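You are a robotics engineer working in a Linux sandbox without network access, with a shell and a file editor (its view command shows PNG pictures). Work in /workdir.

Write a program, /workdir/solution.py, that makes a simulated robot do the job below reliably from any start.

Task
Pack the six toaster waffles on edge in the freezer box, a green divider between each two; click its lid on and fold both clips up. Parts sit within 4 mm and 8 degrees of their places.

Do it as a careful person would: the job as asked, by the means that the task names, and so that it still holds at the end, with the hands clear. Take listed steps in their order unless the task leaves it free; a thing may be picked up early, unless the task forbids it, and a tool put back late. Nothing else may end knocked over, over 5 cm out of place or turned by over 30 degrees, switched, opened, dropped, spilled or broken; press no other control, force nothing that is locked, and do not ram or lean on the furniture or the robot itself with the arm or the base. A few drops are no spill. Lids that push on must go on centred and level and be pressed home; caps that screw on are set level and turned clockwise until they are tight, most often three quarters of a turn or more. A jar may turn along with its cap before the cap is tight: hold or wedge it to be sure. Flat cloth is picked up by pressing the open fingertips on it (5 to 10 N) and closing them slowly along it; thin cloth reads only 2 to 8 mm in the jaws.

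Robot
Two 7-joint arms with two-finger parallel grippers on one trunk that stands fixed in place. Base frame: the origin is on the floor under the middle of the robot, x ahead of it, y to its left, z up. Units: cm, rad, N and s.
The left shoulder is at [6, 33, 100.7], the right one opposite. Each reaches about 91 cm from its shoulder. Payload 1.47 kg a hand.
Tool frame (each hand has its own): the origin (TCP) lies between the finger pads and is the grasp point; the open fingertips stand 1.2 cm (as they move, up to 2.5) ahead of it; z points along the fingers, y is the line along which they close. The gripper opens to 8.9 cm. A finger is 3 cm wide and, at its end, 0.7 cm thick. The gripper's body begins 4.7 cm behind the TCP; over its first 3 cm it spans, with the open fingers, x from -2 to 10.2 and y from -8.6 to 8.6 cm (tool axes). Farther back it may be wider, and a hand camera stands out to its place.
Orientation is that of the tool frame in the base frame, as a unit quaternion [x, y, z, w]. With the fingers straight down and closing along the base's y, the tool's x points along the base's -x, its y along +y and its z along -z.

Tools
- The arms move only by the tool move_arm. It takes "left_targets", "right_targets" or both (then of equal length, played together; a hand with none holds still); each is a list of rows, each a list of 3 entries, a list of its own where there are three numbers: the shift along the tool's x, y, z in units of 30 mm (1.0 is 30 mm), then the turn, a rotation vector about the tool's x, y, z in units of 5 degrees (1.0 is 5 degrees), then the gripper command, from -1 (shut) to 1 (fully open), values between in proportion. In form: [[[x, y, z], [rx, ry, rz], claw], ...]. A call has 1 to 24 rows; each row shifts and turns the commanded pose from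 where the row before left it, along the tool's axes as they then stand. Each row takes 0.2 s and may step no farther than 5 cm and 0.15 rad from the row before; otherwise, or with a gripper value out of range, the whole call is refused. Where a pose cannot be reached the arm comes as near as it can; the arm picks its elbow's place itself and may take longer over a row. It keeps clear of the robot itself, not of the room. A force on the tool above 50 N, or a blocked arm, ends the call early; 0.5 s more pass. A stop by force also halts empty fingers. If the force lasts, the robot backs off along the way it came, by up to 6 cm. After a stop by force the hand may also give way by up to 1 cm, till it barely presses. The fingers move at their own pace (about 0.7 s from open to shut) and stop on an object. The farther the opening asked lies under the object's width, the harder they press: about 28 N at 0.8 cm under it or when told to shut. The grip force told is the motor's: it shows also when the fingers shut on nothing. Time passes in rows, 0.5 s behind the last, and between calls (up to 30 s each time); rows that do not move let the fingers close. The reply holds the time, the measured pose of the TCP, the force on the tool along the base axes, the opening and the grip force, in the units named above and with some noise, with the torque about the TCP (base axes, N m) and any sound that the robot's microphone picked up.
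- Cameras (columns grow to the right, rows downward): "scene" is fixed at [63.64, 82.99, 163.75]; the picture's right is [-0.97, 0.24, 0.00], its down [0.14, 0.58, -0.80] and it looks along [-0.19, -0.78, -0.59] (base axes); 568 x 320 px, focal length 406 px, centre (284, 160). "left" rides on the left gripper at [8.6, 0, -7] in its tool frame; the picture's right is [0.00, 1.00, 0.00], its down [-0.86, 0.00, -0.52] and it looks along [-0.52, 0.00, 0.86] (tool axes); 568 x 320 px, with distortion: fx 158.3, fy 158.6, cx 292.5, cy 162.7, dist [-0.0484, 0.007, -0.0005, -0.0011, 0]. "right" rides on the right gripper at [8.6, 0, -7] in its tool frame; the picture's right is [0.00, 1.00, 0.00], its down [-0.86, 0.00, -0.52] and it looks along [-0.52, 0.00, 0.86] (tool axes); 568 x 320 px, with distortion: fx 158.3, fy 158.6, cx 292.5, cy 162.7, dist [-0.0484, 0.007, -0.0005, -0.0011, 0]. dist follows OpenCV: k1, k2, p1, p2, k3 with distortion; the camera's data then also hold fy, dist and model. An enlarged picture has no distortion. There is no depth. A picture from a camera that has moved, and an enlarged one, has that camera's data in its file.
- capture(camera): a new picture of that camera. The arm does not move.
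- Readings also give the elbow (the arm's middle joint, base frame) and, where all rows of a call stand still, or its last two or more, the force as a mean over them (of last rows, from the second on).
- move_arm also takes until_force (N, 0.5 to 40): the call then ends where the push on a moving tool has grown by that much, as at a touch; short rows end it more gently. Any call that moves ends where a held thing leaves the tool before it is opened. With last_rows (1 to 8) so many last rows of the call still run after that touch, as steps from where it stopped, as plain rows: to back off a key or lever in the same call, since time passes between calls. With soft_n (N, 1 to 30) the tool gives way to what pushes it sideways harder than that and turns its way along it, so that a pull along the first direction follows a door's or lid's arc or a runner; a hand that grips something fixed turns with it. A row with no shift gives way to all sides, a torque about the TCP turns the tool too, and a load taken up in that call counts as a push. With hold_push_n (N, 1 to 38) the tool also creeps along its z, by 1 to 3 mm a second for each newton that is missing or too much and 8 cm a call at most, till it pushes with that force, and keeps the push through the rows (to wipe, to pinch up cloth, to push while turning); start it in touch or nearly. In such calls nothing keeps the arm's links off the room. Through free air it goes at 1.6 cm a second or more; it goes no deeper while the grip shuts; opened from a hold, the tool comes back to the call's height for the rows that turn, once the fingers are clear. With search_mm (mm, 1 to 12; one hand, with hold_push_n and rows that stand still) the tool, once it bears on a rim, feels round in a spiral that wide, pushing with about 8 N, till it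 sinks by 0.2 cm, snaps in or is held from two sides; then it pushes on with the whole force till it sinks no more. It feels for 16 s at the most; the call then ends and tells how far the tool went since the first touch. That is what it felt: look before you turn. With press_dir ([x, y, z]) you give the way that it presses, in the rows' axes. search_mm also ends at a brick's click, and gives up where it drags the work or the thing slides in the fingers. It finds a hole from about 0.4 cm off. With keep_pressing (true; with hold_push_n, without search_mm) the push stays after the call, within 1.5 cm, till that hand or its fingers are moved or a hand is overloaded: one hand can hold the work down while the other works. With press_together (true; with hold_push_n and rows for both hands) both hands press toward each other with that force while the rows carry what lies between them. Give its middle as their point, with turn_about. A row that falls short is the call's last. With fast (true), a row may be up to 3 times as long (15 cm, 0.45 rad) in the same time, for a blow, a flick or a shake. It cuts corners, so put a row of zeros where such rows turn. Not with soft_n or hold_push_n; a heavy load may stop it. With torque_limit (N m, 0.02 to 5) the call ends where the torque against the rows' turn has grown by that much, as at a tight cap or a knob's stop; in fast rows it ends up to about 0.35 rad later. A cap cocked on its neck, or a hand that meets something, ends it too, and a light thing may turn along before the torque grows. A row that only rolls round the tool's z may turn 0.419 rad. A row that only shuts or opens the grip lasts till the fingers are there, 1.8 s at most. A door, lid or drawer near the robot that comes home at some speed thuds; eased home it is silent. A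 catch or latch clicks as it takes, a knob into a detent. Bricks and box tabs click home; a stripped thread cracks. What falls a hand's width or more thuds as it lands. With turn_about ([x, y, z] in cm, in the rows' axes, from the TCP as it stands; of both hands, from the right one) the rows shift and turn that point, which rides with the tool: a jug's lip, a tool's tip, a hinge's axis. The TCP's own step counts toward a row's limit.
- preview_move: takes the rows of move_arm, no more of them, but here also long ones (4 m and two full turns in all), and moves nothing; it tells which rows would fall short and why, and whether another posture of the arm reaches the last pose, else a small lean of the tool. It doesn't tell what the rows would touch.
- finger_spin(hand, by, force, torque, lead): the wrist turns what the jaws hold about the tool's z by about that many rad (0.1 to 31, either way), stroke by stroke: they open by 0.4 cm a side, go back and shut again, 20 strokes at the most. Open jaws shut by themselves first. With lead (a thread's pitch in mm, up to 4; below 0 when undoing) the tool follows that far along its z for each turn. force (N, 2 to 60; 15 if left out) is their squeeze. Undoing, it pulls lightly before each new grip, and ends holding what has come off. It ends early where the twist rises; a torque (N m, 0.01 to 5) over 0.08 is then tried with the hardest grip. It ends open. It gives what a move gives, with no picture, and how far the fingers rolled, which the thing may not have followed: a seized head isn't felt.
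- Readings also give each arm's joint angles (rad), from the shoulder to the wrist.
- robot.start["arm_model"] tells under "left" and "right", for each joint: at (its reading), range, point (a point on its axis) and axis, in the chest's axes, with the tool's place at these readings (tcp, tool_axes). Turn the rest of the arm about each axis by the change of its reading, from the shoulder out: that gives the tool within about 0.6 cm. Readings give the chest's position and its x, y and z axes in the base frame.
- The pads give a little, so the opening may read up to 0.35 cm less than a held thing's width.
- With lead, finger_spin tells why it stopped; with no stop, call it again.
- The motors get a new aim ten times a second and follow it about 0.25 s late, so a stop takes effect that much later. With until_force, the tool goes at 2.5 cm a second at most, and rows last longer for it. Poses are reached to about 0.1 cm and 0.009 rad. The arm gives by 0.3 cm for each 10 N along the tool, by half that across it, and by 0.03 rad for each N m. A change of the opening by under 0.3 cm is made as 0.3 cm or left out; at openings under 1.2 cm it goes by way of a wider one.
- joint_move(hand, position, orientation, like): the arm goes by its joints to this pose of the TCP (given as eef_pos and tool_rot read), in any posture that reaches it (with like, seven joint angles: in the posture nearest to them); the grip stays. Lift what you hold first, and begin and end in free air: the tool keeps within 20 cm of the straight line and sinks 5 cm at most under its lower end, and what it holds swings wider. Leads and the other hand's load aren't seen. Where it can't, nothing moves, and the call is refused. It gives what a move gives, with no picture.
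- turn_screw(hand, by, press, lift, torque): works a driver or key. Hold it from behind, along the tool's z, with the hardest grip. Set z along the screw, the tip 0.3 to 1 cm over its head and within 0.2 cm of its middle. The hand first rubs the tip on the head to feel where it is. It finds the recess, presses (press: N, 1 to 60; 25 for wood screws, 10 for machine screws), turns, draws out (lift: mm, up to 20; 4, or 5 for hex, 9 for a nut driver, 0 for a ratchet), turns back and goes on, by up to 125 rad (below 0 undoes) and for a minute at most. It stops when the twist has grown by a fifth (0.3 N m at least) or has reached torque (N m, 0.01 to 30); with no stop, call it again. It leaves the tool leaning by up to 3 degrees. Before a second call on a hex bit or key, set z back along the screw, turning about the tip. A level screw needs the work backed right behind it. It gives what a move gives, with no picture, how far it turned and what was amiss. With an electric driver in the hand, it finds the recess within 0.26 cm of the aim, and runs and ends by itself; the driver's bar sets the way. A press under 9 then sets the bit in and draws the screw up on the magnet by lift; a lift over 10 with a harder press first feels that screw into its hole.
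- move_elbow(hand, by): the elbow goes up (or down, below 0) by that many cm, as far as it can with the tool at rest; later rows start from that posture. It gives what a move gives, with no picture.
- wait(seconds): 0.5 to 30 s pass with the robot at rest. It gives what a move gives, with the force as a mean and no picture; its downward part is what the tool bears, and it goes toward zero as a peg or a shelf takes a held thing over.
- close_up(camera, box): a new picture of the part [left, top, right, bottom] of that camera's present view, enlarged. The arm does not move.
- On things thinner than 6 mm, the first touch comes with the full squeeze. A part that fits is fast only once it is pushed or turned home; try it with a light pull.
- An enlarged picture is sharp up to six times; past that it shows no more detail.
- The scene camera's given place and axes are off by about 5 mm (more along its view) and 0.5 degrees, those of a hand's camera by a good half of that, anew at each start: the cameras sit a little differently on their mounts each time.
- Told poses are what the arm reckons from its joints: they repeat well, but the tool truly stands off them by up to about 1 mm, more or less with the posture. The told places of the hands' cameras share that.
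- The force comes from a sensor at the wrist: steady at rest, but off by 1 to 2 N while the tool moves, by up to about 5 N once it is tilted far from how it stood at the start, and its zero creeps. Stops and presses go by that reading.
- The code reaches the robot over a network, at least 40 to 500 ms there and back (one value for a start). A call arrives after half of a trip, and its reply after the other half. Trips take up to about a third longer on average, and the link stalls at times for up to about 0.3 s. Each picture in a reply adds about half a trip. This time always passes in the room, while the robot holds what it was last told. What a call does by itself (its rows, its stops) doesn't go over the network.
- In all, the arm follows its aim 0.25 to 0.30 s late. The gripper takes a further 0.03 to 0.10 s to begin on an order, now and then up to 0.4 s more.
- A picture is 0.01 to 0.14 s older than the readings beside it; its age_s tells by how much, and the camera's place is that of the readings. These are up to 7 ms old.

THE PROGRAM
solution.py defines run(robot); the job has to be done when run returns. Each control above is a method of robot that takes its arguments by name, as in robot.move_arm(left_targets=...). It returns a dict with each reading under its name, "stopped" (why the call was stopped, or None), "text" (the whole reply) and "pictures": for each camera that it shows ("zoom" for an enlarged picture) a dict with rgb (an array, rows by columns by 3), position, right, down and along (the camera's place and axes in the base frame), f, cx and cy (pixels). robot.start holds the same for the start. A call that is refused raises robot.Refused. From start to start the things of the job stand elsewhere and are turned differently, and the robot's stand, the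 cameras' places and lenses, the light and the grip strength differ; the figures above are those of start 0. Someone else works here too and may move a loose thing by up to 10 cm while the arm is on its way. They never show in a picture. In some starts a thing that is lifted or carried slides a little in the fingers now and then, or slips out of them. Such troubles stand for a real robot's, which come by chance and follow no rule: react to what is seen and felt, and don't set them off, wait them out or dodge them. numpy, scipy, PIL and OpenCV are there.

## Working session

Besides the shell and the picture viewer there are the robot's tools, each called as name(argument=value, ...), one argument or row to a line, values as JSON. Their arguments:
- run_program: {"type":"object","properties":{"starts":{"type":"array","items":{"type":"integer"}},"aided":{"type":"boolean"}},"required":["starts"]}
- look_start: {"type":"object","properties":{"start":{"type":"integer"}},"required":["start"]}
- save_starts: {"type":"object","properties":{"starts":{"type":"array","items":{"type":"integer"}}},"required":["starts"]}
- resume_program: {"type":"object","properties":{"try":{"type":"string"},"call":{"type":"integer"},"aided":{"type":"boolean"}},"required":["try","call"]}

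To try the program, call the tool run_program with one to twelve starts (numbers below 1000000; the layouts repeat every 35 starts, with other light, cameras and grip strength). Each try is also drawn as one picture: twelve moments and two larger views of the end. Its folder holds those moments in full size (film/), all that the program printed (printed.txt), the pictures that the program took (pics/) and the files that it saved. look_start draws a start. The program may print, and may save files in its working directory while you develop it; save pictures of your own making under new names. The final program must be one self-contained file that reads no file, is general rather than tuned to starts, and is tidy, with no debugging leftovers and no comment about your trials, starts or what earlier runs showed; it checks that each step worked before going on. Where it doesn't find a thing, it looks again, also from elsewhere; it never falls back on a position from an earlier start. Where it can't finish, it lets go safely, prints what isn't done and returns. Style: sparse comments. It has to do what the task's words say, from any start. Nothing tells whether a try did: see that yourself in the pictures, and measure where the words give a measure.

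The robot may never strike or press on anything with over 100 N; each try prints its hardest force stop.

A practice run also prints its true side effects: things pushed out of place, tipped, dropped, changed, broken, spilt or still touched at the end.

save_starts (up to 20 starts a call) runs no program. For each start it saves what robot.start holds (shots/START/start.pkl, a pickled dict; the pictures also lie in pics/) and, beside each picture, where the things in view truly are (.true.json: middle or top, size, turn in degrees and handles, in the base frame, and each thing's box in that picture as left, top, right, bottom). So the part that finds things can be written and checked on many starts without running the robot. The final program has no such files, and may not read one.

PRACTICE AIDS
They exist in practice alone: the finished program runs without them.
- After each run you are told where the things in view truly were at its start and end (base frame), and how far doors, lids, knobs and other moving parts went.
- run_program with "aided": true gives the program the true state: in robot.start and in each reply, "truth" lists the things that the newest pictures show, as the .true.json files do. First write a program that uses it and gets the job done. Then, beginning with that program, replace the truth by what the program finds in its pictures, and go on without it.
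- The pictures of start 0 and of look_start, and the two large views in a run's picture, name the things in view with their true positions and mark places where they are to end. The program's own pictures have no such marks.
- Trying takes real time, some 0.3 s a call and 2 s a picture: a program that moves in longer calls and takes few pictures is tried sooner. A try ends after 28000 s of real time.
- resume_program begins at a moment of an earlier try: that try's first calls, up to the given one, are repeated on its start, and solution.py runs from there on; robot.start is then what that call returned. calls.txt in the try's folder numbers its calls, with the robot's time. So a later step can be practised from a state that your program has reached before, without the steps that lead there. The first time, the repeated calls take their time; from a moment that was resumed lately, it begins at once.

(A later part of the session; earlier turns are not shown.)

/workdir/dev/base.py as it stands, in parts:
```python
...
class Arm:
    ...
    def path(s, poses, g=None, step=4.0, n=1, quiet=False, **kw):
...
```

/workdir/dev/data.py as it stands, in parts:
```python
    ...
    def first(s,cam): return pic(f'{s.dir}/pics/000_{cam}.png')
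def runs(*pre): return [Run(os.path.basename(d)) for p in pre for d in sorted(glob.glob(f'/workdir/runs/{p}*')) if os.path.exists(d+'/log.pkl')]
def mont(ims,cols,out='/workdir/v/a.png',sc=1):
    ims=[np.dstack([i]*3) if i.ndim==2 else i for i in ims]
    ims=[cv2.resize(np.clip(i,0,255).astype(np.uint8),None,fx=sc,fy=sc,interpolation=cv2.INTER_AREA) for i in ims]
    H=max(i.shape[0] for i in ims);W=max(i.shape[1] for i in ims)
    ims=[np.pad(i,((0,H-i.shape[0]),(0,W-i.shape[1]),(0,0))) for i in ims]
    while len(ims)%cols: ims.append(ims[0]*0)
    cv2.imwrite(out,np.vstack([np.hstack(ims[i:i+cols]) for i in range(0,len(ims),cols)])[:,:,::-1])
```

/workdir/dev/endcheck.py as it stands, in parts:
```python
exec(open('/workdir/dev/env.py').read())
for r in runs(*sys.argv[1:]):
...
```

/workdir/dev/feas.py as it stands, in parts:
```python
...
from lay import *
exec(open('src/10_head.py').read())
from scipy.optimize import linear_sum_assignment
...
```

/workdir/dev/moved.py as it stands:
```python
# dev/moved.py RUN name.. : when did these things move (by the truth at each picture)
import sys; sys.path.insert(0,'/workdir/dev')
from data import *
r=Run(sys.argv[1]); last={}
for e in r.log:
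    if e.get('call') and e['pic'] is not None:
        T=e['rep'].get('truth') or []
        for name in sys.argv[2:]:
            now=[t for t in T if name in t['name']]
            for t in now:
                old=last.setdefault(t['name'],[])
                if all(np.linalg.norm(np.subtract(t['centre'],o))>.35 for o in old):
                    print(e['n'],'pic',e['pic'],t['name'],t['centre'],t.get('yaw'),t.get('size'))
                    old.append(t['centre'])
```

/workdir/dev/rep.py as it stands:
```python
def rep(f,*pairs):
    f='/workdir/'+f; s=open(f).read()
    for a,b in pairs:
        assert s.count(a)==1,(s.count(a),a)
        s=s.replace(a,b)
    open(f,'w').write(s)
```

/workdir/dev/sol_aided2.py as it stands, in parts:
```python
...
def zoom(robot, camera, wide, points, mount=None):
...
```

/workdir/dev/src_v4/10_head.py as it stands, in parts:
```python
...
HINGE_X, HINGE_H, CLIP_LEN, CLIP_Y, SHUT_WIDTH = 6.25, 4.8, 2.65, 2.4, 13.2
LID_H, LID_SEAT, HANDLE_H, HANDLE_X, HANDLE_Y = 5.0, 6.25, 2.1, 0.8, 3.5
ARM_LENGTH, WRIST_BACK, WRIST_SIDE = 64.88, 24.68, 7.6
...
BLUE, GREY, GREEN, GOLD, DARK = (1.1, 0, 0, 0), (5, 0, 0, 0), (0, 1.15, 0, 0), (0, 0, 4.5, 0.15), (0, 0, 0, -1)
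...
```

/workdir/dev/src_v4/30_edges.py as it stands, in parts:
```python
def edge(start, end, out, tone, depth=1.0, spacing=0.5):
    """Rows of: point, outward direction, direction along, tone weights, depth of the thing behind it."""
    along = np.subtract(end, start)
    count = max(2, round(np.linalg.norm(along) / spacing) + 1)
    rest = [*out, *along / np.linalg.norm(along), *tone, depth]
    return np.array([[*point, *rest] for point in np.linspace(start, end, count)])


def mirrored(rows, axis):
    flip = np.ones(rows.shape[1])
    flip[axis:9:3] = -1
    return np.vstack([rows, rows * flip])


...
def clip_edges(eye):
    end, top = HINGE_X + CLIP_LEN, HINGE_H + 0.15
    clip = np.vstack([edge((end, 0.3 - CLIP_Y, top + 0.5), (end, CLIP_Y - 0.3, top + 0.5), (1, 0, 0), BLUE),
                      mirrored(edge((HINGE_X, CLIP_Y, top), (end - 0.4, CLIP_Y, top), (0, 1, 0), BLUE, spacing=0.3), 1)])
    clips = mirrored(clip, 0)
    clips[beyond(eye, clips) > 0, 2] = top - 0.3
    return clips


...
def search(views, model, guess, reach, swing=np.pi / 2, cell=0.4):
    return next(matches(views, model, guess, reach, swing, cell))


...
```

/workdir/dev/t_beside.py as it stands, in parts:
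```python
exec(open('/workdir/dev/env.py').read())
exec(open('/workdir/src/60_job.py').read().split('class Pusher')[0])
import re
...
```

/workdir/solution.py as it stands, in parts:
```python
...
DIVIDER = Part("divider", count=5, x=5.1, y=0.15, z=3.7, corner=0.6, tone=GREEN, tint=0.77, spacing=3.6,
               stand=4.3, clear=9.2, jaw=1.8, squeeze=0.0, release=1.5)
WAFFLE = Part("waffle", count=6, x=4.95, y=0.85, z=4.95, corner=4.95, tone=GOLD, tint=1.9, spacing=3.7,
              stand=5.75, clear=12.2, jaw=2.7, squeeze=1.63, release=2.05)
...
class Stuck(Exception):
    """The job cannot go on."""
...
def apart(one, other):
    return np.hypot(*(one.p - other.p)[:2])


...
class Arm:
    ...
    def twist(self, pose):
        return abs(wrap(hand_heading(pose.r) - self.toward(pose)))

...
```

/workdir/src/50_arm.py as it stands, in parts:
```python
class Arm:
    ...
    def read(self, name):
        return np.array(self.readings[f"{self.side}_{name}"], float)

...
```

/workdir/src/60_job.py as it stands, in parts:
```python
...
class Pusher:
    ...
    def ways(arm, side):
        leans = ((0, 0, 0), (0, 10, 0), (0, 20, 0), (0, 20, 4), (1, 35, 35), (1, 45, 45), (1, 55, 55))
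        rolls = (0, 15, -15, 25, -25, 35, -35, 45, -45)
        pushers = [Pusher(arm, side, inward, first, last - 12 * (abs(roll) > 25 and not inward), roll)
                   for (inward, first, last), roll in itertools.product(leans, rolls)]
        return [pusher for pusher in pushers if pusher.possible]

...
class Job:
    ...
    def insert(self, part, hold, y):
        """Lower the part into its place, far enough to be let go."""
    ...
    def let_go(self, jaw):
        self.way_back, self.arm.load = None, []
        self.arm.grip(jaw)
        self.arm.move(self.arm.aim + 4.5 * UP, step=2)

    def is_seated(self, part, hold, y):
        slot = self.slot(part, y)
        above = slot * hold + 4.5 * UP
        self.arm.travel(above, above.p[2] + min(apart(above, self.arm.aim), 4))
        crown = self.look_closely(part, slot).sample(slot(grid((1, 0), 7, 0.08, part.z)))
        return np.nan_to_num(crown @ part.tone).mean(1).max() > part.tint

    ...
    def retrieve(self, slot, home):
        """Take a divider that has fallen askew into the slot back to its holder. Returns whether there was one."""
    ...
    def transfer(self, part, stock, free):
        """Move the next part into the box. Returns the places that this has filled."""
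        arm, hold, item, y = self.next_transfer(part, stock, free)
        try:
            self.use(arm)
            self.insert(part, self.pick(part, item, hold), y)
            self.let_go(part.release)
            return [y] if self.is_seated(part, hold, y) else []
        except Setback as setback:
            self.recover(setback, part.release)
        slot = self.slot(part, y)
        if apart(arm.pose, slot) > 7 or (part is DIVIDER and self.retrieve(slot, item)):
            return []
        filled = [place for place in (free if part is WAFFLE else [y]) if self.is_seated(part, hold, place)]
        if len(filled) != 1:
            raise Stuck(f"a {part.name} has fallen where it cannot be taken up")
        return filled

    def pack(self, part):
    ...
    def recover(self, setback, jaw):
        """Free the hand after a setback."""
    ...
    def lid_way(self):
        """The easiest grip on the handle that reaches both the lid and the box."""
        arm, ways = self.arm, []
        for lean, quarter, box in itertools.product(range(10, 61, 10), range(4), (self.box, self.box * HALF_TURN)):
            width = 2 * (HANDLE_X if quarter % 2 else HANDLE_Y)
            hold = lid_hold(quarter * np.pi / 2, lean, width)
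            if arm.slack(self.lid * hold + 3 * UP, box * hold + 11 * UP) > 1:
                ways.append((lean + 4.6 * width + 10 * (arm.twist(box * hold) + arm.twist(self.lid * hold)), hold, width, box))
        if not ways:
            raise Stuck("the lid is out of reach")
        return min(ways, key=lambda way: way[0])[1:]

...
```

```bash
cd /workdir; python - <<'E'
import glob,re,numpy as np
H=[];E=[]
for d in sorted(glob.glob('/workdir/runs/02[0-36]*/log.txt')):
    L=open(d).read().split('\n'); last=None; sh=None
    for l in L:
        m=re.search(r' o([\d.]+)/([\d.]+)',l)
        if m and not l.startswith('#'):
            last=(float(m[1]),float(m[2]))
            if last[0]>2 and last[0]<2.8: E.append(last[1])
        if l.startswith('# fit (V part_edges'): sh=float(l.split()[-1][:-1])
        if l.startswith('# carry ( waffle'): H.append((last[1],last[0],sh,d.split('/')[-2]))
H.sort(); print(len(H),H[:12],H[-3:]); print(np.unique(E,return_counts=True)); print(sorted(H,key=lambda h:h[2])[:8])
E
python dev/moved.py 026_start2111 "toaster waffle" 2>&1 | tail -12
```

```text
268 [(0.1, 1.63, 0.67, '021_start2000'), (0.1, 1.68, 0.14, '026_start2111'), (0.1, 1.73, 0.29, '023_start2031'), (0.4, 1.63, 0.94, '026_start2106'), (0.4, 1.66, 0.89, '026_start2110'), (0.4, 1.67, 0.89, '020_start1053'), (0.4, 1.69, 0.78, '022_start2025'), (0.4, 1.73, 0.24, '021_start2004'), (0.5, 1.63, 0.39, '026_start2104'), (0.5, 1.67, 0.78, '022_start2023'), (0.5, 1.68, 0.28, '026_start2102'), (0.5, 1.68, 0.5, '020_start1062')] [(2.6, 1.52, 0.61, '022_start2026'), (2.7, 1.52, 0.43, '022_start2026'), (3.0, 1.51, 0.39, '020_start1072')]
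(array([0. , 0.1, 0.2, 0.3, 3.6]), array([602, 609,  95,   2,   1]))
[(0.1, 1.68, 0.14, '026_start2111'), (0.9, 1.66, 0.22, '022_start2020'), (1.1, 1.63, 0.22, '026_start2104'), (1.1, 1.73, 0.22, '023_start2031'), (0.4, 1.73, 0.24, '021_start2004'), (1.5, 1.64, 0.27, '022_start2022'), (0.5, 1.68, 0.28, '026_start2102'), (0.8, 1.68, 0.28, '021_start2009')]
151 pic 40 toaster waffle [62.4, -27.9, 96.3] -44.0 [9.9, 9.9, 1.7]
158 pic 42 toaster waffle [48.2, -9.9, 96.5] -102.0 [9.9, 9.9, 1.7]
177 pic 48 toaster waffle [60.1, -30.2, 108.1] -44.0 [9.9, 9.9, 1.7]
183 pic 49 toaster waffle [60.1, -30.0, 96.3] -44.0 [9.9, 9.9, 1.7]
190 pic 51 toaster waffle [57.9, -32.4, 107.9] -44.0 [9.9, 9.9, 1.7]
196 pic 52 toaster waffle [57.9, -32.2, 96.4] -44.0 [9.9, 9.9, 1.7]
215 pic 59 toaster waffle [55.6, -34.6, 107.8] -50.0 [9.9, 9.9, 1.7]
221 pic 60 toaster waffle [55.8, -34.7, 96.3] -44.0 [9.9, 9.9, 1.7]
262 pic 67 toaster waffle [66.6, -23.7, 96.4] -45.0 [9.9, 9.9, 1.7]
262 pic 67 toaster waffle [64.1, -25.9, 96.3] -45.0 [9.9, 9.9, 1.7]
262 pic 67 toaster waffle [62.2, -28.3, 96.4] -45.0 [9.9, 9.9, 1.7]
262 pic 67 toaster waffle [59.9, -30.4, 96.4] -45.0 [9.9, 9.9, 1.7]
```

```bash
cd /workdir && python - <<'E'
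exec(open('dev/rep.py').read())
rep('src/60_job.py',
("""            self.let_go(part.release)
            return [y] if self.is_seated(part, hold, y) else []
        except Setback as setback:
            self.recover(setback, part.release)
        slot = self.slot(part, y)
        if apart(arm.pose, slot) > 7 or (part is DIVIDER and self.retrieve(slot, item)):
            return []
        filled = [place for place in (free if part is WAFFLE else [y]) if self.is_seated(part, hold, place)]
        if len(filled) != 1:
            raise Stuck(f"a {part.name} has fallen where it cannot be taken up")
        return filled
""","""            self.let_go(part.release)
            if self.is_seated(part, hold, y):
                return [y]
            print(f"Trying again: a {part.name} did not reach its place")
        except Setback as setback:
            self.recover(setback, part.release)
        slot = self.slot(part, y)
        if apart(arm.pose, slot) > 7 or (part is DIVIDER and self.retrieve(slot, item)):
            return []
        # A waffle that slips on its way may drop into any free place.
        return [place for place in (free if part is WAFFLE else [y]) if self.is_seated(part, hold, place)]
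"""))
E
dev/mk.sh final; awk 'length>120{print FILENAME":"FNR": "length}' src/*.py; python -m pyflakes solution.py 2>&1 | head; grep -n "#" solution.py; for n in $(grep -oE "^[A-Z_, ]+ =" solution.py | tr -d '=,' ) $(grep -oE "def [a-z_]+" solution.py | cut -c5-); do c=$(grep -cw $n solution.py); [ $c -lt 2 ] && echo unused $n; done
```

```text
1101 solution.py
src/30_edges.py:37: 121
src/60_job.py:358: 127
python3.13: No module named pyflakes
12:# Sizes in cm. A thing's x runs across the box or rack, its y along it.
24:# Weights on a picture's tones under which a thing stands out from its ground by about 1.
33:# How freely a fit may shift and turn a thing.
36:# A narrow first pass centres the model on a thin part before its ends are sought.
39:# Tilt, shift and rise of a divider that has fallen into its slot: on the rim, on a corner, on end.
42:# A fingertip's way up a clip: its distance from the box's middle and the share of its rise.
253:    # Seen along a side, the blue rim below merges with the top.
272:            # The end away from the camera is the crisper one, and counts for more.
592:    # Leaning far over a divider, the gripper's body would reach down to the waffles behind it.
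628:        # With the camera on the outer side, the fingers hide the clip till the hand has risen.
881:                # The hand cannot turn it level in one go, so it is first stood on a corner.
909:        # A waffle that slips on its way may drop into any free place.
1057:        # Two clicks at once sound as one; then the width between the fingertips tells.
unused HANDLE_H
unused __call__
unused __mul__
unused __add__
unused run
```

```bash
cd /workdir && python - <<'E'
exec(open('dev/rep.py').read())
rep('src/10_head.py',("LID_H, LID_SEAT, HANDLE_H, HANDLE_X, HANDLE_Y = 5.0, 6.25, 2.1, 0.8, 3.5","LID_H, LID_SEAT, HANDLE_X, HANDLE_Y = 5.0, 6.25, 0.8, 3.5"))
rep('src/30_edges.py',("""    clip = np.vstack([edge((end, 0.3 - CLIP_Y, top + 0.5), (end, CLIP_Y - 0.3, top + 0.5), (1, 0, 0), BLUE),
                      mirrored(edge((HINGE_X, CLIP_Y, top), (end - 0.4, CLIP_Y, top), (0, 1, 0), BLUE, spacing=0.3), 1)])
    clips = mirrored(clip, 0)
""","""    lip = edge((end, 0.3 - CLIP_Y, top + 0.5), (end, CLIP_Y - 0.3, top + 0.5), (1, 0, 0), BLUE)
    side = edge((HINGE_X, CLIP_Y, top), (end - 0.4, CLIP_Y, top), (0, 1, 0), BLUE, spacing=0.3)
    clips = mirrored(np.vstack([lip, mirrored(side, 1)]), 0)
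"""))
rep('src/60_job.py',("""                ways.append((lean + 4.6 * width + 10 * (arm.twist(box * hold) + arm.twist(self.lid * hold)), hold, width, box))
""","""                twist = arm.twist(box * hold) + arm.twist(self.lid * hold)
                ways.append((lean + 4.6 * width + 10 * twist, hold, width, box))
"""))
E
dev/mk.sh final
```

```text
1102 solution.py
```

run_program(
  starts=[3022,3023,3024,3025,3026,3027,3028,3029,3030,3031,3032,3033],
)

```text
start 3022: the program ran to its end; ended at 445 s after 272 calls; force stops 0; side effects: none; picture: runs/027_start3022/film.png
truly, at the start (base frame, cm): freezer box middle [67.1, -13.6, 94.3], turned -59.0 degrees; divider middle [50.4, -4.0, 95.3], turned -57.0 degrees; divider middle [53.5, -2.0, 95.3], turned -57.0 degrees; divider middle [56.5, -0.1, 95.3], turned -57.0 degrees; divider middle [59.5, 1.9, 95.3], turned -57.0 degrees; divider middle [62.5, 3.8, 95.3], turned -57.0 degrees; toaster waffle middle [39.3, 2.3, 96.7], turned -49.0 degrees; toaster waffle middle [42.0, 4.8, 96.7], turned -49.0 degrees; toaster waffle middle [44.8, 7.2, 96.7], turned -49.0 degrees; toaster waffle middle [47.6, 9.7, 96.7], turned -49.0 degrees; toaster waffle middle [50.4, 12.1, 96.7], turned -49.0 degrees; toaster waffle middle [53.2, 14.5, 96.7], turned -49.0 degrees; freezer box lid middle [84.7, -30.9, 94.5], turned -112.0 degrees; toast rack middle [46.2, 8.4, 93.2], turned -49.0 degrees; divider holder middle [56.5, -0.1, 92.4], turned -57.0 degrees; left box clip middle [63.2, -6.8, 95.9], turned to 90.0 degrees (shut 0.0, open 90.0)
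truly, at the end (base frame, cm): freezer box middle [67.3, -13.5, 94.3], turned -61.0 degrees; divider middle [70.0, -12.1, 95.1], turned -61.0 degrees; divider middle [67.3, -13.6, 95.1], turned -61.0 degrees; divider middle [64.6, -15.1, 95.1], turned -61.0 degrees; divider middle [61.9, -16.6, 95.1], turned -61.0 degrees; divider middle [72.8, -10.6, 95.1], turned -61.0 degrees; toaster waffle middle [68.6, -12.9, 96.4], turned -61.0 degrees; toaster waffle middle [65.8, -14.5, 96.4], turned -61.0 degrees; toaster waffle middle [63.2, -15.8, 96.4], turned -61.0 degrees; toaster waffle middle [60.5, -17.4, 96.4], turned -61.0 degrees; toaster waffle middle [74.0, -9.8, 96.4], turned -61.0 degrees; toaster waffle middle [71.4, -11.4, 96.4], turned -61.0 degrees; freezer box lid middle [67.3, -13.5, 100.7], turned -61.0 degrees
truly, parts that move: left box clip turns from 0 (shut) to 90 (open) degrees: 90 at the start, -0 to 90 on the way, -0 at the end; right box clip turns from 0 (shut) to 90 (open) degrees: 90 at the start, 0 to 90 on the way, 0 at the end
Trying again: stopped in row 5 (right hand): the held thing left the tool; the commanded pose is now the measured one
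Done: the box is packed, its lid is on and both clips are up.

start 3023: the program ran to its end; ended at 547 s after 344 calls; force stops 0; side effects: none; picture: runs/027_start3023/film.png
truly, at the start (base frame, cm): freezer box middle [64.8, -24.1, 94.3], turned -28.0 degrees; divider middle [48.2, -17.4, 95.3], turned -46.0 degrees; divider middle [50.8, -14.9, 95.3], turned -46.0 degrees; divider middle [53.4, -12.4, 95.3], turned -46.0 degrees; divider middle [56.0, -9.9, 95.3], turned -46.0 degrees; divider middle [58.6, -7.4, 95.3], turned -46.0 degrees; toaster waffle middle [37.7, -10.2, 96.7], turned -43.0 degrees; toaster waffle middle [40.3, -7.5, 96.7], turned -43.0 degrees; toaster waffle middle [42.8, -4.8, 96.7], turned -43.0 degrees; toaster waffle middle [45.3, -2.1, 96.7], turned -43.0 degrees; toaster waffle middle [47.9, 0.6, 96.7], turned -43.0 degrees; toaster waffle middle [50.4, 3.3, 96.7], turned -43.0 degrees; freezer box lid middle [85.7, -40.2, 94.5], turned 36.0 degrees; toast rack middle [44.1, -3.4, 93.2], turned -43.0 degrees; divider holder middle [53.4, -12.4, 92.4], turned -46.0 degrees; batter bowl middle [59.9, 13.0, 95.5], turned -135.0 degrees
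truly, at the end (base frame, cm): freezer box middle [61.8, -30.9, 94.3], turned -26.0 degrees; divider middle [64.6, -25.3, 95.1], turned -26.0 degrees; divider middle [61.9, -30.9, 95.1], turned -26.0 degrees; divider middle [60.5, -33.8, 95.1], turned -26.0 degrees; divider middle [59.1, -36.5, 95.1], turned -26.0 degrees; toaster waffle middle [65.4, -24.0, 96.3], turned -26.0 degrees; toaster waffle middle [64.0, -26.9, 96.4], turned -26.0 degrees; toaster waffle middle [62.6, -29.6, 96.3], turned -26.0 degrees; toaster waffle middle [61.2, -32.3, 96.4], turned -26.0 degrees; toaster waffle middle [59.7, -35.0, 96.3], turned -26.0 degrees; toaster waffle middle [58.4, -37.9, 96.4], turned -26.0 degrees; freezer box lid middle [61.8, -30.9, 100.7], turned 154.0 degrees; left box clip middle [56.3, -28.2, 97.4], turned to -0.0 degrees (shut 0.0, open 90.0); right box clip middle [67.4, -33.6, 97.4], turned to -0.0 degrees (shut 0.0, open 90.0)
truly, parts that move: left box clip turns from 0 (shut) to 90 (open) degrees: 90 at the start, -0 to 90 on the way, -0 at the end; right box clip turns from 0 (shut) to 90 (open) degrees: 90 at the start, -0 to 90 on the way, -0 at the end
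Trying again: stopped in row 4 (right hand): the held thing left the tool; the commanded pose is now the measured one
Trying again: a divider would not go in
Trying again: stopped in row 4 (right hand): the held thing left the tool; the commanded pose is now the measured one
Done: the box is packed, its lid is on and both clips are up.

start 3024: the program ran to its end; ended at 391 s after 238 calls; force stops 0; side effects: none; picture: runs/027_start3024/film.png
truly, at the start (base frame, cm): freezer box middle [60.4, -35.7, 94.3], turned -44.0 degrees; divider middle [41.5, -31.2, 95.3], turned -51.0 degrees; divider middle [44.3, -28.9, 95.3], turned -51.0 degrees; divider middle [47.1, -26.7, 95.3], turned -51.0 degrees; divider middle [49.9, -24.5, 95.3], turned -51.0 degrees; divider middle [52.7, -22.2, 95.3], turned -51.0 degrees; toaster waffle middle [33.3, -18.3, 96.7], turned -52.0 degrees; toaster waffle middle [36.3, -16.1, 96.7], turned -52.0 degrees; toaster waffle middle [39.2, -13.8, 96.7], turned -52.0 degrees; toaster waffle middle [42.1, -11.5, 96.7], turned -52.0 degrees; toaster waffle middle [45.0, -9.3, 96.7], turned -52.0 degrees; toaster waffle middle [47.9, -7.0, 96.7], turned -52.0 degrees; freezer box lid middle [76.4, -51.3, 94.5], turned -77.0 degrees; left box clip middle [54.7, -30.3, 95.9], turned to 90.0 degrees (shut 0.0, open 90.0); divider holder middle [47.1, -26.7, 92.4], turned -51.0 degrees; right box clip middle [66.1, -41.1, 95.9], turned to 90.0 degrees (shut 0.0, open 90.0)
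truly, at the end (base frame, cm): freezer box middle [60.0, -35.9, 94.3], turned -44.0 degrees; divider middle [57.9, -38.2, 95.1], turned -44.0 degrees; divider middle [55.7, -40.4, 95.1], turned -44.0 degrees; toaster waffle middle [63.2, -32.5, 96.4], turned -44.0 degrees; toaster waffle middle [61.0, -34.8, 96.4], turned -44.0 degrees; toaster waffle middle [58.8, -37.0, 96.4], turned -44.0 degrees; toaster waffle middle [56.7, -39.2, 96.4], turned -44.0 degrees; toaster waffle middle [54.6, -41.4, 96.4], turned -44.0 degrees; freezer box lid middle [60.0, -35.9, 100.7], turned -44.0 degrees; left box clip middle [55.6, -31.6, 97.4], turned to -0.0 degrees (shut 0.0, open 90.0); divider holder middle [47.3, -26.8, 92.4], turned -52.0 degrees; toast rack middle [40.6, -12.7, 93.2], turned -52.0 degrees
truly, parts that move: left box clip turns from 0 (shut) to 90 (open) degrees: 90 at the start, -0 to 90 on the way, -0 at the end; right box clip turns from 0 (shut) to 90 (open) degrees: 90 at the start, 0 to 90 on the way, -0 at the end
Done: the box is packed, its lid is on and both clips are up.

start 3025: the program ran to its end; ended at 390 s after 249 calls; force stops 0; side effects: none; picture: runs/027_start3025/film.png
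truly, at the start (base frame, cm): freezer box middle [63.7, -24.8, 94.3], turned -40.0 degrees; divider middle [40.9, -16.8, 95.3], turned -41.0 degrees; divider middle [43.2, -14.0, 95.3], turned -41.0 degrees; divider middle [45.6, -11.3, 95.3], turned -41.0 degrees; divider middle [47.9, -8.6, 95.3], turned -41.0 degrees; divider middle [50.3, -5.9, 95.3], turned -41.0 degrees; toaster waffle middle [33.4, -7.1, 96.7], turned -34.0 degrees; toaster waffle middle [35.5, -4.1, 96.7], turned -34.0 degrees; toaster waffle middle [37.6, -1.0, 96.7], turned -34.0 degrees; toaster waffle middle [39.6, 2.1, 96.7], turned -34.0 degrees; toaster waffle middle [41.7, 5.1, 96.7], turned -34.0 degrees; toaster waffle middle [43.8, 8.2, 96.7], turned -34.0 degrees; freezer box lid middle [76.9, -37.7, 94.5], turned 154.0 degrees; toast rack middle [38.6, 0.5, 93.2], turned -34.0 degrees; batter bowl middle [56.4, 16.5, 95.5], turned -135.0 degrees; divider holder middle [45.6, -11.3, 92.4], turned -41.0 degrees
truly, at the end (base frame, cm): freezer box middle [63.7, -24.9, 94.3], turned -41.0 degrees; divider middle [67.9, -20.3, 95.1], turned -41.0 degrees; divider middle [65.8, -22.6, 95.1], turned -41.0 degrees; divider middle [63.8, -24.9, 95.1], turned -41.0 degrees; divider middle [61.7, -27.3, 95.1], turned -41.0 degrees; divider middle [59.7, -29.6, 95.1], turned -41.0 degrees; toaster waffle middle [68.8, -19.1, 96.4], turned -41.0 degrees; toaster waffle middle [66.8, -21.4, 96.3], turned -41.0 degrees; toaster waffle middle [64.9, -23.8, 96.3], turned -41.0 degrees; toaster waffle middle [62.7, -26.2, 96.4], turned -41.0 degrees; toaster waffle middle [60.8, -28.5, 96.4], turned -41.0 degrees; toaster waffle middle [58.8, -30.9, 96.3], turned -41.0 degrees; freezer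 box lid middle [63.7, -24.9, 100.7], turned 139.0 degrees; left box clip middle [59.1, -20.8, 97.4], turned to -0.0 degrees (shut 0.0, open 90.0); batter bowl middle [56.4, 16.5, 95.5], turned -135.0 degrees
truly, parts that move: left box clip turns from 0 (shut) to 90 (open) degrees: 90 at the start, -0 to 90 on the way, -0 at the end; right box clip turns from 0 (shut) to 90 (open) degrees: 90 at the start, -0 to 90 on the way, -0 at the end
Done: the box is packed, its lid is on and both clips are up.

start 3026: the program ran to its end; ended at 394 s after 260 calls; force stops 0; side effects: none; picture: runs/027_start3026/film.png
truly, at the start (base frame, cm): freezer box middle [61.5, -22.2, 94.3], turned -24.0 degrees; divider middle [44.1, -14.7, 95.3], turned -46.0 degrees; divider middle [46.7, -12.2, 95.3], turned -46.0 degrees; divider middle [49.3, -9.7, 95.3], turned -46.0 degrees; divider middle [51.9, -7.2, 95.3], turned -46.0 degrees; divider middle [54.5, -4.7, 95.3], turned -46.0 degrees; toaster waffle middle [33.8, -7.9, 96.7], turned -41.0 degrees; toaster waffle middle [36.2, -5.1, 96.7], turned -41.0 degrees; toaster waffle middle [38.7, -2.3, 96.7], turned -41.0 degrees; toaster waffle middle [41.1, 0.5, 96.7], turned -41.0 degrees; toaster waffle middle [43.5, 3.3, 96.7], turned -41.0 degrees; toaster waffle middle [45.9, 6.1, 96.7], turned -41.0 degrees; freezer box lid middle [73.6, -34.5, 94.5], turned -40.0 degrees; toast rack middle [39.9, -0.9, 93.2], turned -41.0 degrees; divider holder middle [49.3, -9.7, 92.4], turned -46.0 degrees; left box clip middle [54.3, -19.0, 95.9], turned to 90.0 degrees (shut 0.0, open 90.0)
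truly, at the end (base frame, cm): freezer box middle [61.6, -22.4, 94.3], turned -24.0 degrees; divider middle [64.2, -16.7, 95.1], turned -24.0 degrees; divider middle [62.9, -19.6, 95.1], turned -24.0 degrees; divider middle [61.7, -22.4, 95.1], turned -24.0 degrees; divider middle [60.4, -25.2, 95.1], turned -24.0 degrees; divider middle [59.2, -28.1, 95.1], turned -24.0 degrees; toaster waffle middle [64.8, -15.2, 96.4], turned -24.0 degrees; toaster waffle middle [63.6, -18.2, 96.3], turned -24.0 degrees; toaster waffle middle [62.4, -21.0, 96.4], turned -24.0 degrees; toaster waffle middle [61.1, -23.9, 96.4], turned -24.0 degrees; toaster waffle middle [59.8, -26.7, 96.4], turned -24.0 degrees; toaster waffle middle [58.5, -29.4, 96.4], turned -24.0 degrees; freezer box lid middle [61.6, -22.4, 100.7], turned -24.0 degrees; left box clip middle [56.0, -19.9, 97.4], turned to 0.0 degrees (shut 0.0, open 90.0); batter bowl middle [56.4, 16.5, 95.5], turned -135.0 degrees
truly, parts that move: left box clip turns from 0 (shut) to 90 (open) degrees: 90 at the start, 0 to 90 on the way, 0 at the end; right box clip turns from 0 (shut) to 90 (open) degrees: 90 at the start, -0 to 90 on the way, -0 at the end
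Trying again: the lid is not where it was
Done: the box is packed, its lid is on and both clips are up.

start 3027: the program ran to its end; ended at 375 s after 247 calls; force stops 0; side effects: none; picture: runs/027_start3027/film.png
truly, at the start (base frame, cm): freezer box middle [60.5, -22.8, 94.3], turned -36.0 degrees; divider middle [44.2, -12.2, 95.3], turned -48.0 degrees; divider middle [46.9, -9.8, 95.3], turned -48.0 degrees; divider middle [49.6, -7.4, 95.3], turned -48.0 degrees; divider middle [52.3, -5.0, 95.3], turned -48.0 degrees; divider middle [55.0, -2.6, 95.3], turned -48.0 degrees; toaster waffle middle [31.4, -6.8, 96.7], turned -45.0 degrees; toaster waffle middle [34.0, -4.1, 96.7], turned -45.0 degrees; toaster waffle middle [36.6, -1.5, 96.7], turned -45.0 degrees; toaster waffle middle [39.3, 1.1, 96.7], turned -45.0 degrees; toaster waffle middle [41.9, 3.7, 96.7], turned -45.0 degrees; toaster waffle middle [44.5, 6.3, 96.7], turned -45.0 degrees; freezer box lid middle [78.4, -39.7, 94.5], turned -152.0 degrees; toast rack middle [37.9, -0.2, 93.2], turned -45.0 degrees; left box clip middle [54.2, -18.3, 95.9], turned to 90.0 degrees (shut 0.0, open 90.0); batter bowl middle [56.4, 16.5, 95.5], turned -135.0 degrees
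truly, at the end (base frame, cm): freezer box middle [60.4, -22.9, 94.3], turned -37.0 degrees; divider middle [64.1, -17.9, 95.1], turned -36.0 degrees; divider middle [62.3, -20.4, 95.1], turned -37.0 degrees; divider middle [60.5, -22.9, 95.1], turned -36.0 degrees; divider middle [58.6, -25.4, 95.1], turned -36.0 degrees; divider middle [56.8, -28.0, 95.1], turned -36.0 degrees; toaster waffle middle [64.9, -16.6, 96.4], turned -37.0 degrees; toaster waffle middle [63.1, -19.1, 96.4], turned -37.0 degrees; toaster waffle middle [61.4, -21.8, 96.3], turned -37.0 degrees; toaster waffle middle [59.4, -24.1, 96.4], turned -37.0 degrees; toaster waffle middle [57.9, -26.7, 96.3], turned -36.0 degrees; toaster waffle middle [55.9, -29.2, 96.4], turned -36.0 degrees; freezer box lid middle [60.4, -22.9, 100.7], turned -36.0 degrees; left box clip middle [55.5, -19.2, 97.4], turned to -0.0 degrees (shut 0.0, open 90.0); right box clip middle [65.4, -26.6, 97.4], turned to -0.0 degrees (shut 0.0, open 90.0); batter bowl middle [56.4, 16.5, 95.5], turned -135.0 degrees
truly, parts that move: left box clip turns from 0 (shut) to 90 (open) degrees: 90 at the start, -0 to 90 on the way, -0 at the end; right box clip turns from 0 (shut) to 90 (open) degrees: 90 at the start, -0 to 90 on the way, -0 at the end
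Done: the box is packed, its lid is on and both clips are up.

start 3028: the program ran to its end; ended at 383 s after 243 calls; force stops 0; side effects: none; picture: runs/027_start3028/film.png
truly, at the start (base frame, cm): freezer box middle [64.5, -22.8, 94.3], turned -45.0 degrees; divider middle [46.1, -12.7, 95.3], turned -61.0 degrees; divider middle [49.2, -10.9, 95.3], turned -61.0 degrees; divider middle [52.3, -9.2, 95.3], turned -61.0 degrees; divider middle [55.5, -7.4, 95.3], turned -61.0 degrees; divider middle [58.6, -5.6, 95.3], turned -61.0 degrees; toaster waffle middle [34.2, -6.9, 96.7], turned -45.0 degrees; toaster waffle middle [36.8, -4.4, 96.7], turned -45.0 degrees; toaster waffle middle [39.5, -1.8, 96.7], turned -45.0 degrees; toaster waffle middle [42.1, 0.8, 96.7], turned -45.0 degrees; toaster waffle middle [44.7, 3.4, 96.7], turned -45.0 degrees; toaster waffle middle [47.4, 6.0, 96.7], turned -45.0 degrees; freezer box lid middle [75.8, -36.2, 94.5], turned -37.0 degrees; toast rack middle [40.8, -0.5, 93.2], turned -45.0 degrees; batter bowl middle [56.4, 16.5, 95.5], turned -135.0 degrees; divider holder middle [52.3, -9.2, 92.4], turned -61.0 degrees
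truly, at the end (base frame, cm): freezer box middle [64.0, -22.3, 94.3], turned -45.0 degrees; divider middle [68.5, -18.0, 95.1], turned -45.0 degrees; divider middle [66.3, -20.2, 95.1], turned -45.0 degrees; divider middle [64.1, -22.3, 95.1], turned -45.0 degrees; divider middle [61.9, -24.5, 95.1], turned -45.0 degrees; divider middle [59.6, -26.7, 95.1], turned -45.0 degrees; toaster waffle middle [69.4, -16.9, 96.3], turned -45.0 degrees; toaster waffle middle [67.1, -19.0, 96.3], turned -45.0 degrees; toaster waffle middle [65.0, -21.2, 96.3], turned -45.0 degrees; toaster waffle middle [62.7, -23.3, 96.3], turned -45.0 degrees; toaster waffle middle [60.6, -25.6, 96.3], turned -45.0 degrees; toaster waffle middle [58.4, -27.6, 96.3], turned -45.0 degrees; freezer box lid middle [64.0, -22.3, 100.7], turned -46.0 degrees; left box clip middle [59.7, -17.9, 97.4], turned to -0.0 degrees (shut 0.0, open 90.0); batter bowl middle [56.4, 16.5, 95.5], turned -135.0 degrees
truly, parts that move: left box clip turns from 0 (shut) to 90 (open) degrees: 90 at the start, -0 to 90 on the way, -0 at the end; right box clip turns from 0 (shut) to 90 (open) degrees: 90 at the start, -0 to 90 on the way, 0 at the end
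Done: the box is packed, its lid is on and both clips are up.

start 3029: the program ran to its end; ended at 438 s after 274 calls; force stops 0; side effects: none; picture: runs/027_start3029/film.png
truly, at the start (base frame, cm): freezer box middle [58.3, -27.1, 94.3], turned -82.0 degrees; divider middle [38.4, -15.5, 95.3], turned -51.0 degrees; divider middle [41.2, -13.2, 95.3], turned -51.0 degrees; divider middle [44.0, -10.9, 95.3], turned -51.0 degrees; divider middle [46.8, -8.7, 95.3], turned -51.0 degrees; divider middle [49.6, -6.4, 95.3], turned -51.0 degrees; toaster waffle middle [27.3, -9.0, 96.7], turned -48.0 degrees; toaster waffle middle [30.1, -6.5, 96.7], turned -48.0 degrees; toaster waffle middle [32.8, -4.0, 96.7], turned -48.0 degrees; toaster waffle middle [35.6, -1.6, 96.7], turned -48.0 degrees; toaster waffle middle [38.3, 0.9, 96.7], turned -48.0 degrees; toaster waffle middle [41.1, 3.4, 96.7], turned -48.0 degrees; freezer box lid middle [74.6, -42.7, 94.5], turned 110.0 degrees; toast rack middle [34.2, -2.8, 93.2], turned -48.0 degrees; divider holder middle [44.0, -10.9, 92.4], turned -51.0 degrees; batter bowl middle [52.8, 13.0, 95.5], turned -135.0 degrees
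truly, at the end (base frame, cm): freezer box middle [58.3, -26.8, 94.3], turned -82.0 degrees; divider middle [64.5, -26.0, 95.1], turned -82.0 degrees; divider middle [61.4, -26.4, 95.1], turned -82.0 degrees; divider middle [58.3, -26.9, 95.1], turned -82.0 degrees; divider middle [55.2, -27.3, 95.1], turned -82.0 degrees; divider middle [52.1, -27.7, 95.1], turned -82.0 degrees; toaster waffle middle [65.9, -25.9, 96.3], turned -82.0 degrees; toaster waffle middle [62.9, -26.4, 96.3], turned -82.0 degrees; toaster waffle middle [59.7, -26.8, 96.3], turned -82.0 degrees; toaster waffle middle [56.6, -27.0, 96.3], turned -82.0 degrees; toaster waffle middle [53.7, -27.6, 96.3], turned -82.0 degrees; toaster waffle middle [50.5, -28.1, 96.3], turned -82.0 degrees; freezer box lid middle [58.3, -26.8, 100.7], turned 98.0 degrees; right box clip middle [59.1, -32.9, 97.4], turned to -0.0 degrees (shut 0.0, open 90.0); left box clip middle [57.5, -20.7, 97.4], turned to -0.0 degrees (shut 0.0, open 90.0)
truly, parts that move: right box clip turns from 0 (shut) to 90 (open) degrees: 90 at the start, -0 to 90 on the way, -0 at the end; left box clip turns from 0 (shut) to 90 (open) degrees: 90 at the start, -0 to 90 on the way, -0 at the end
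Trying again: the lid is not where it was
Done: the box is packed, its lid is on and both clips are up.

start 3030: the program ran to its end; ended at 391 s after 240 calls; force stops 0; side effects: none; picture: runs/027_start3030/film.png
truly, at the start (base frame, cm): freezer box middle [65.4, -31.2, 94.3], turned -50.0 degrees; divider middle [47.3, -26.8, 95.3], turned -54.0 degrees; divider middle [50.2, -24.7, 95.3], turned -54.0 degrees; divider middle [53.1, -22.6, 95.3], turned -54.0 degrees; divider middle [56.0, -20.4, 95.3], turned -54.0 degrees; divider middle [58.9, -18.3, 95.3], turned -54.0 degrees; toaster waffle middle [36.3, -18.1, 96.7], turned -46.0 degrees; toaster waffle middle [39.0, -15.6, 96.7], turned -46.0 degrees; toaster waffle middle [41.7, -13.0, 96.7], turned -46.0 degrees; toaster waffle middle [44.3, -10.5, 96.7], turned -46.0 degrees; toaster waffle middle [47.0, -7.9, 96.7], turned -46.0 degrees; toaster waffle middle [49.7, -5.3, 96.7], turned -46.0 degrees; freezer box lid middle [78.0, -45.1, 94.5], turned 149.0 degrees; batter bowl middle [59.9, 5.9, 95.5], turned -135.0 degrees; toast rack middle [43.0, -11.7, 93.2], turned -46.0 degrees; divider holder middle [53.1, -22.6, 92.4], turned -54.0 degrees
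truly, at the end (base frame, cm): freezer box middle [65.4, -31.2, 94.3], turned -52.0 degrees; divider middle [70.3, -27.3, 95.1], turned -52.0 degrees; divider middle [67.9, -29.3, 95.1], turned -52.0 degrees; divider middle [65.4, -31.2, 95.1], turned -52.0 degrees; divider middle [62.9, -33.1, 95.1], turned -52.0 degrees; divider middle [60.5, -35.0, 95.1], turned -52.0 degrees; toaster waffle middle [71.5, -26.3, 96.3], turned -52.0 degrees; toaster waffle middle [69.0, -28.4, 96.3], turned -52.0 degrees; toaster waffle middle [66.6, -30.3, 96.4], turned -52.0 degrees; toaster waffle middle [64.2, -32.2, 96.4], turned -52.0 degrees; toaster waffle middle [61.8, -34.0, 96.4], turned -52.0 degrees; toaster waffle middle [59.3, -35.9, 96.4], turned -52.0 degrees; freezer box lid middle [65.4, -31.2, 100.7], turned 128.0 degrees; left box clip middle [61.6, -26.3, 97.4], turned to -0.0 degrees (shut 0.0, open 90.0); divider holder middle [53.2, -22.7, 92.4], turned -55.0 degrees; right box clip middle [69.2, -36.1, 97.4], turned to -0.0 degrees (shut 0.0, open 90.0)
truly, parts that move: left box clip turns from 0 (shut) to 90 (open) degrees: 90 at the start, -0 to 90 on the way, -0 at the end; right box clip turns from 0 (shut) to 90 (open) degrees: 90 at the start, -0 to 90 on the way, -0 at the end
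Done: the box is packed, its lid is on and both clips are up.

start 3031: the program ran to its end; ended at 471 s after 270 calls; force stops 0; side effects: none; picture: runs/027_start3031/film.png
truly, at the start (base frame, cm): freezer box middle [58.2, -27.3, 94.3], turned -44.0 degrees; divider middle [40.2, -17.8, 95.3], turned -48.0 degrees; divider middle [42.9, -15.4, 95.3], turned -48.0 degrees; divider middle [45.6, -13.0, 95.3], turned -48.0 degrees; divider middle [48.3, -10.6, 95.3], turned -48.0 degrees; divider middle [50.9, -8.2, 95.3], turned -48.0 degrees; toaster waffle middle [29.4, -11.2, 96.7], turned -45.0 degrees; toaster waffle middle [32.0, -8.6, 96.7], turned -45.0 degrees; toaster waffle middle [34.6, -6.0, 96.7], turned -45.0 degrees; toaster waffle middle [37.3, -3.4, 96.7], turned -45.0 degrees; toaster waffle middle [39.9, -0.8, 96.7], turned -45.0 degrees; toaster waffle middle [42.5, 1.8, 96.7], turned -45.0 degrees; freezer box lid middle [76.9, -42.1, 94.5], turned 55.0 degrees; right box clip middle [63.9, -32.7, 95.9], turned to 90.0 degrees (shut 0.0, open 90.0); left box clip middle [52.6, -21.9, 95.9], turned to 90.0 degrees (shut 0.0, open 90.0); batter bowl middle [52.8, 13.0, 95.5], turned -135.0 degrees
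truly, at the end (base frame, cm): freezer box middle [58.4, -27.4, 94.3], turned -45.0 degrees; divider middle [60.6, -25.3, 95.1], turned -45.0 degrees; divider middle [58.5, -27.4, 95.1], turned -45.0 degrees; divider middle [56.3, -29.6, 95.1], turned -45.0 degrees; divider middle [54.1, -31.8, 95.1], turned -45.0 degrees; toaster waffle middle [61.6, -24.2, 96.4], turned -45.0 degrees; toaster waffle middle [59.5, -26.3, 96.3], turned -45.0 degrees; toaster waffle middle [57.3, -28.5, 96.3], turned -45.0 degrees; toaster waffle middle [55.2, -30.7, 96.3], turned -45.0 degrees; toaster waffle middle [53.1, -33.0, 96.3], turned -45.0 degrees; freezer box lid middle [58.4, -27.4, 100.7], turned 135.0 degrees; left box clip middle [54.1, -23.0, 97.4], turned to -0.0 degrees (shut 0.0, open 90.0); right box clip middle [62.8, -31.8, 97.4], turned to -0.0 degrees (shut 0.0, open 90.0); divider holder middle [45.8, -12.8, 92.4], turned -48.0 degrees
truly, parts that move: right box clip turns from 0 (shut) to 90 (open) degrees: 90 at the start, -0 to 90 on the way, -0 at the end; left box clip turns from 0 (shut) to 90 (open) degrees: 90 at the start, -0 to 90 on the way, -0 at the end
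Trying again: the right arm fell short
Done: the box is packed, its lid is on and both clips are up.

start 3032: the program ran to its end; ended at 384 s after 242 calls; force stops 0; side effects: none; picture: runs/027_start3032/film.png
truly, at the start (base frame, cm): freezer box middle [69.6, -24.0, 94.3], turned -53.0 degrees; divider middle [50.9, -10.5, 95.3], turned -68.0 degrees; divider middle [54.3, -9.1, 95.3], turned -68.0 degrees; divider middle [57.6, -7.7, 95.3], turned -68.0 degrees; divider middle [60.9, -6.4, 95.3], turned -68.0 degrees; divider middle [64.3, -5.0, 95.3], turned -68.0 degrees; toaster waffle middle [37.5, -3.8, 96.7], turned -50.0 degrees; toaster waffle middle [40.3, -1.5, 96.7], turned -50.0 degrees; toaster waffle middle [43.2, 0.9, 96.7], turned -50.0 degrees; toaster waffle middle [46.0, 3.3, 96.7], turned -50.0 degrees; toaster waffle middle [48.9, 5.6, 96.7], turned -50.0 degrees; toaster waffle middle [51.7, 8.0, 96.7], turned -50.0 degrees; freezer box lid middle [86.6, -40.4, 94.5], turned -117.0 degrees; toast rack middle [44.6, 2.1, 93.2], turned -50.0 degrees; divider holder middle [57.6, -7.7, 92.4], turned -68.0 degrees; left box clip middle [64.9, -17.7, 95.9], turned to 90.0 degrees (shut 0.0, open 90.0)
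truly, at the end (base frame, cm): freezer box middle [69.5, -23.9, 94.3], turned -55.0 degrees; divider middle [74.6, -20.4, 95.1], turned -55.0 degrees; divider middle [72.1, -22.2, 95.1], turned -55.0 degrees; divider middle [69.6, -24.0, 95.1], turned -55.0 degrees; divider middle [67.0, -25.8, 95.1], turned -55.0 degrees; divider middle [64.5, -27.6, 95.1], turned -55.0 degrees; toaster waffle middle [75.9, -19.6, 96.3], turned -55.0 degrees; toaster waffle middle [73.3, -21.4, 96.3], turned -55.0 degrees; toaster waffle middle [70.9, -23.2, 96.3], turned -55.0 degrees; toaster waffle middle [68.1, -24.7, 96.4], turned -55.0 degrees; toaster waffle middle [65.7, -26.6, 96.4], turned -55.0 degrees; toaster waffle middle [63.2, -28.5, 96.4], turned -55.0 degrees; freezer box lid middle [69.5, -23.9, 100.7], turned -55.0 degrees
truly, parts that move: left box clip turns from 0 (shut) to 90 (open) degrees: 90 at the start, -0 to 90 on the way, -0 at the end; right box clip turns from 0 (shut) to 90 (open) degrees: 90 at the start, -0 to 90 on the way, -0 at the end
Done: the box is packed, its lid is on and both clips are up.

start 3033: the program ran to its end; ended at 376 s after 246 calls; force stops 0; side effects: none; picture: runs/027_start3033/film.png
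truly, at the start (base frame, cm): freezer box middle [57.8, -26.2, 94.3], turned -46.0 degrees; divider middle [43.5, -16.5, 95.3], turned -48.0 degrees; divider middle [46.1, -14.1, 95.3], turned -48.0 degrees; divider middle [48.8, -11.7, 95.3], turned -48.0 degrees; divider middle [51.5, -9.3, 95.3], turned -48.0 degrees; divider middle [54.2, -6.9, 95.3], turned -48.0 degrees; toaster waffle middle [29.9, -9.5, 96.7], turned -41.0 degrees; toaster waffle middle [32.3, -6.7, 96.7], turned -41.0 degrees; toaster waffle middle [34.7, -3.8, 96.7], turned -41.0 degrees; toaster waffle middle [37.1, -1.0, 96.7], turned -41.0 degrees; toaster waffle middle [39.6, 1.8, 96.7], turned -41.0 degrees; toaster waffle middle [42.0, 4.6, 96.7], turned -41.0 degrees; freezer box lid middle [78.7, -47.4, 94.5], turned 74.0 degrees; toast rack middle [35.9, -2.4, 93.2], turned -41.0 degrees; batter bowl middle [52.8, 13.0, 95.5], turned -135.0 degrees; divider holder middle [48.8, -11.7, 92.4], turned -48.0 degrees
truly, at the end (base frame, cm): freezer box middle [57.8, -26.3, 94.3], turned -46.0 degrees; divider middle [62.4, -22.1, 95.1], turned -46.0 degrees; divider middle [60.1, -24.2, 95.1], turned -46.0 degrees; divider middle [57.9, -26.4, 95.1], turned -46.0 degrees; divider middle [55.7, -28.5, 95.1], turned -46.0 degrees; divider middle [53.4, -30.7, 95.1], turned -46.0 degrees; toaster waffle middle [63.6, -20.9, 96.3], turned -46.0 degrees; toaster waffle middle [61.1, -23.2, 96.4], turned -46.0 degrees; toaster waffle middle [58.9, -25.4, 96.4], turned -46.0 degrees; toaster waffle middle [56.7, -27.6, 96.4], turned -46.0 degrees; toaster waffle middle [54.5, -29.7, 96.3], turned -46.0 degrees; toaster waffle middle [52.3, -31.9, 96.3], turned -46.0 degrees; freezer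 box lid middle [57.8, -26.3, 100.7], turned 134.0 degrees; left box clip middle [53.6, -21.9, 97.4], turned to -0.0 degrees (shut 0.0, open 90.0); right box clip middle [62.1, -30.8, 97.4], turned to -0.0 degrees (shut 0.0, open 90.0)
truly, parts that move: left box clip turns from 0 (shut) to 90 (open) degrees: 90 at the start, -0 to 90 on the way, -0 at the end; right box clip turns from 0 (shut) to 90 (open) degrees: 90 at the start, -0 to 90 on the way, -0 at the end
Done: the box is packed, its lid is on and both clips are up.
```

```bash
cd /workdir; head -20 runs/027_start3023/calls.txt; ls runs/027_start3023/pics | grep png | tr '\n' ' '; cat > dev/packed.py <<'E'
# the picture of the packed box just before the lid is taken, for unaided runs
import sys; sys.path.insert(0,'/workdir/dev')
from data import *
ims=[]
for p in sys.argv[1:]:
  for d in sorted(glob.glob(f'/workdir/runs/{p}*')):
    F=sorted(glob.glob(d+'/pics/*zoom.png'),key=lambda f:int(f.split('/')[-1].split('_')[0]))[-12:]
    def blue(f):
        im=cv2.imread(f).astype(int); h,w=im.shape[:2]; return (im[...,0]>im[...,2]*1.45).mean()
    k=next((i for i,f in enumerate(F) if blue(f)>.22),1)
    im=cv2.imread(F[max(k-1,0)])[:,:,::-1]; im=cv2.resize(im,(int(im.shape[1]*270/im.shape[0]),270))[:,:340].copy()
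    cv2.putText(im,d[-4:],(4,18),0,.6,(255,0,0),2); ims.append(im)
mont(ims,4)
E
rm -f v/a.png; python dev/packed.py 027
```

```text
1 5.5 s move_arm
2 10.5 s move_arm
3 13.0 s move_arm
4 13.1 s capture
5 15.7 s move_arm
6 18.6 s move_arm
7 18.7 s capture
8 21.9 s move_arm
9 22.0 s capture
10 24.2 s move_arm
11 24.3 s capture
12 27.5 s move_arm
13 27.6 s capture
14 31.0 s move_arm
15 31.2 s capture
16 32.4 s move_arm
17 32.6 s capture
18 33.9 s move_arm
19 34.1 s capture
20 36.4 s move_arm
000_left.png 000_right.png 000_scene.png 006_right.png 010_right.png 013_right.png 015_right.png 018_right.png 020_right.png 022_right.png 025_right.png 027_right.png 030_right.png 032_right.png 035_zoom.png 044_right.png 046_right.png 048_right.png 051_zoom.png 057_zoom.png 067_zoom.png 070_zoom.png 076_zoom.png 086_zoom.png 089_zoom.png 095_zoom.png 104_zoom.png 107_zoom.png 113_zoom.png 115_right.png 117_right.png 119_right.png 122_right.png 124_right.png 126_right.png 128_zoom.png 134_zoom.png 141_zoom.png 149_zoom.png 157_zoom.png 165_zoom.png 173_zoom.png 190_right.png 192_right.png 194_right.png 196_zoom.png 204_right.png 206_right.png 208_right.png 210_zoom.png 216_zoom.png 225_zoom.png 227_zoom.png 232_zoom.png 241_zoom.png 243_right.png 246_right.png 248_right.png 250_zoom.png 255_zoom.png 262_zoom.png 264_zoom.png 269_zoom.png 276_zoom.png 278_zoom.png 283_zoom.png 290_zoom.png 292_zoom.png 297_zoom.png 304_zoom.png 306_zoom.png 311_zoom.png 318_zoom.png 320_zoom.png 325_zoom.png 332_zoom.png 334_zoom.png 336_zoom.png 339_zoom.png 341_zoom.png 343_zoom.png 357_zoom.png 380_zoom.png 382_zoom.png 387_right.png 
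```

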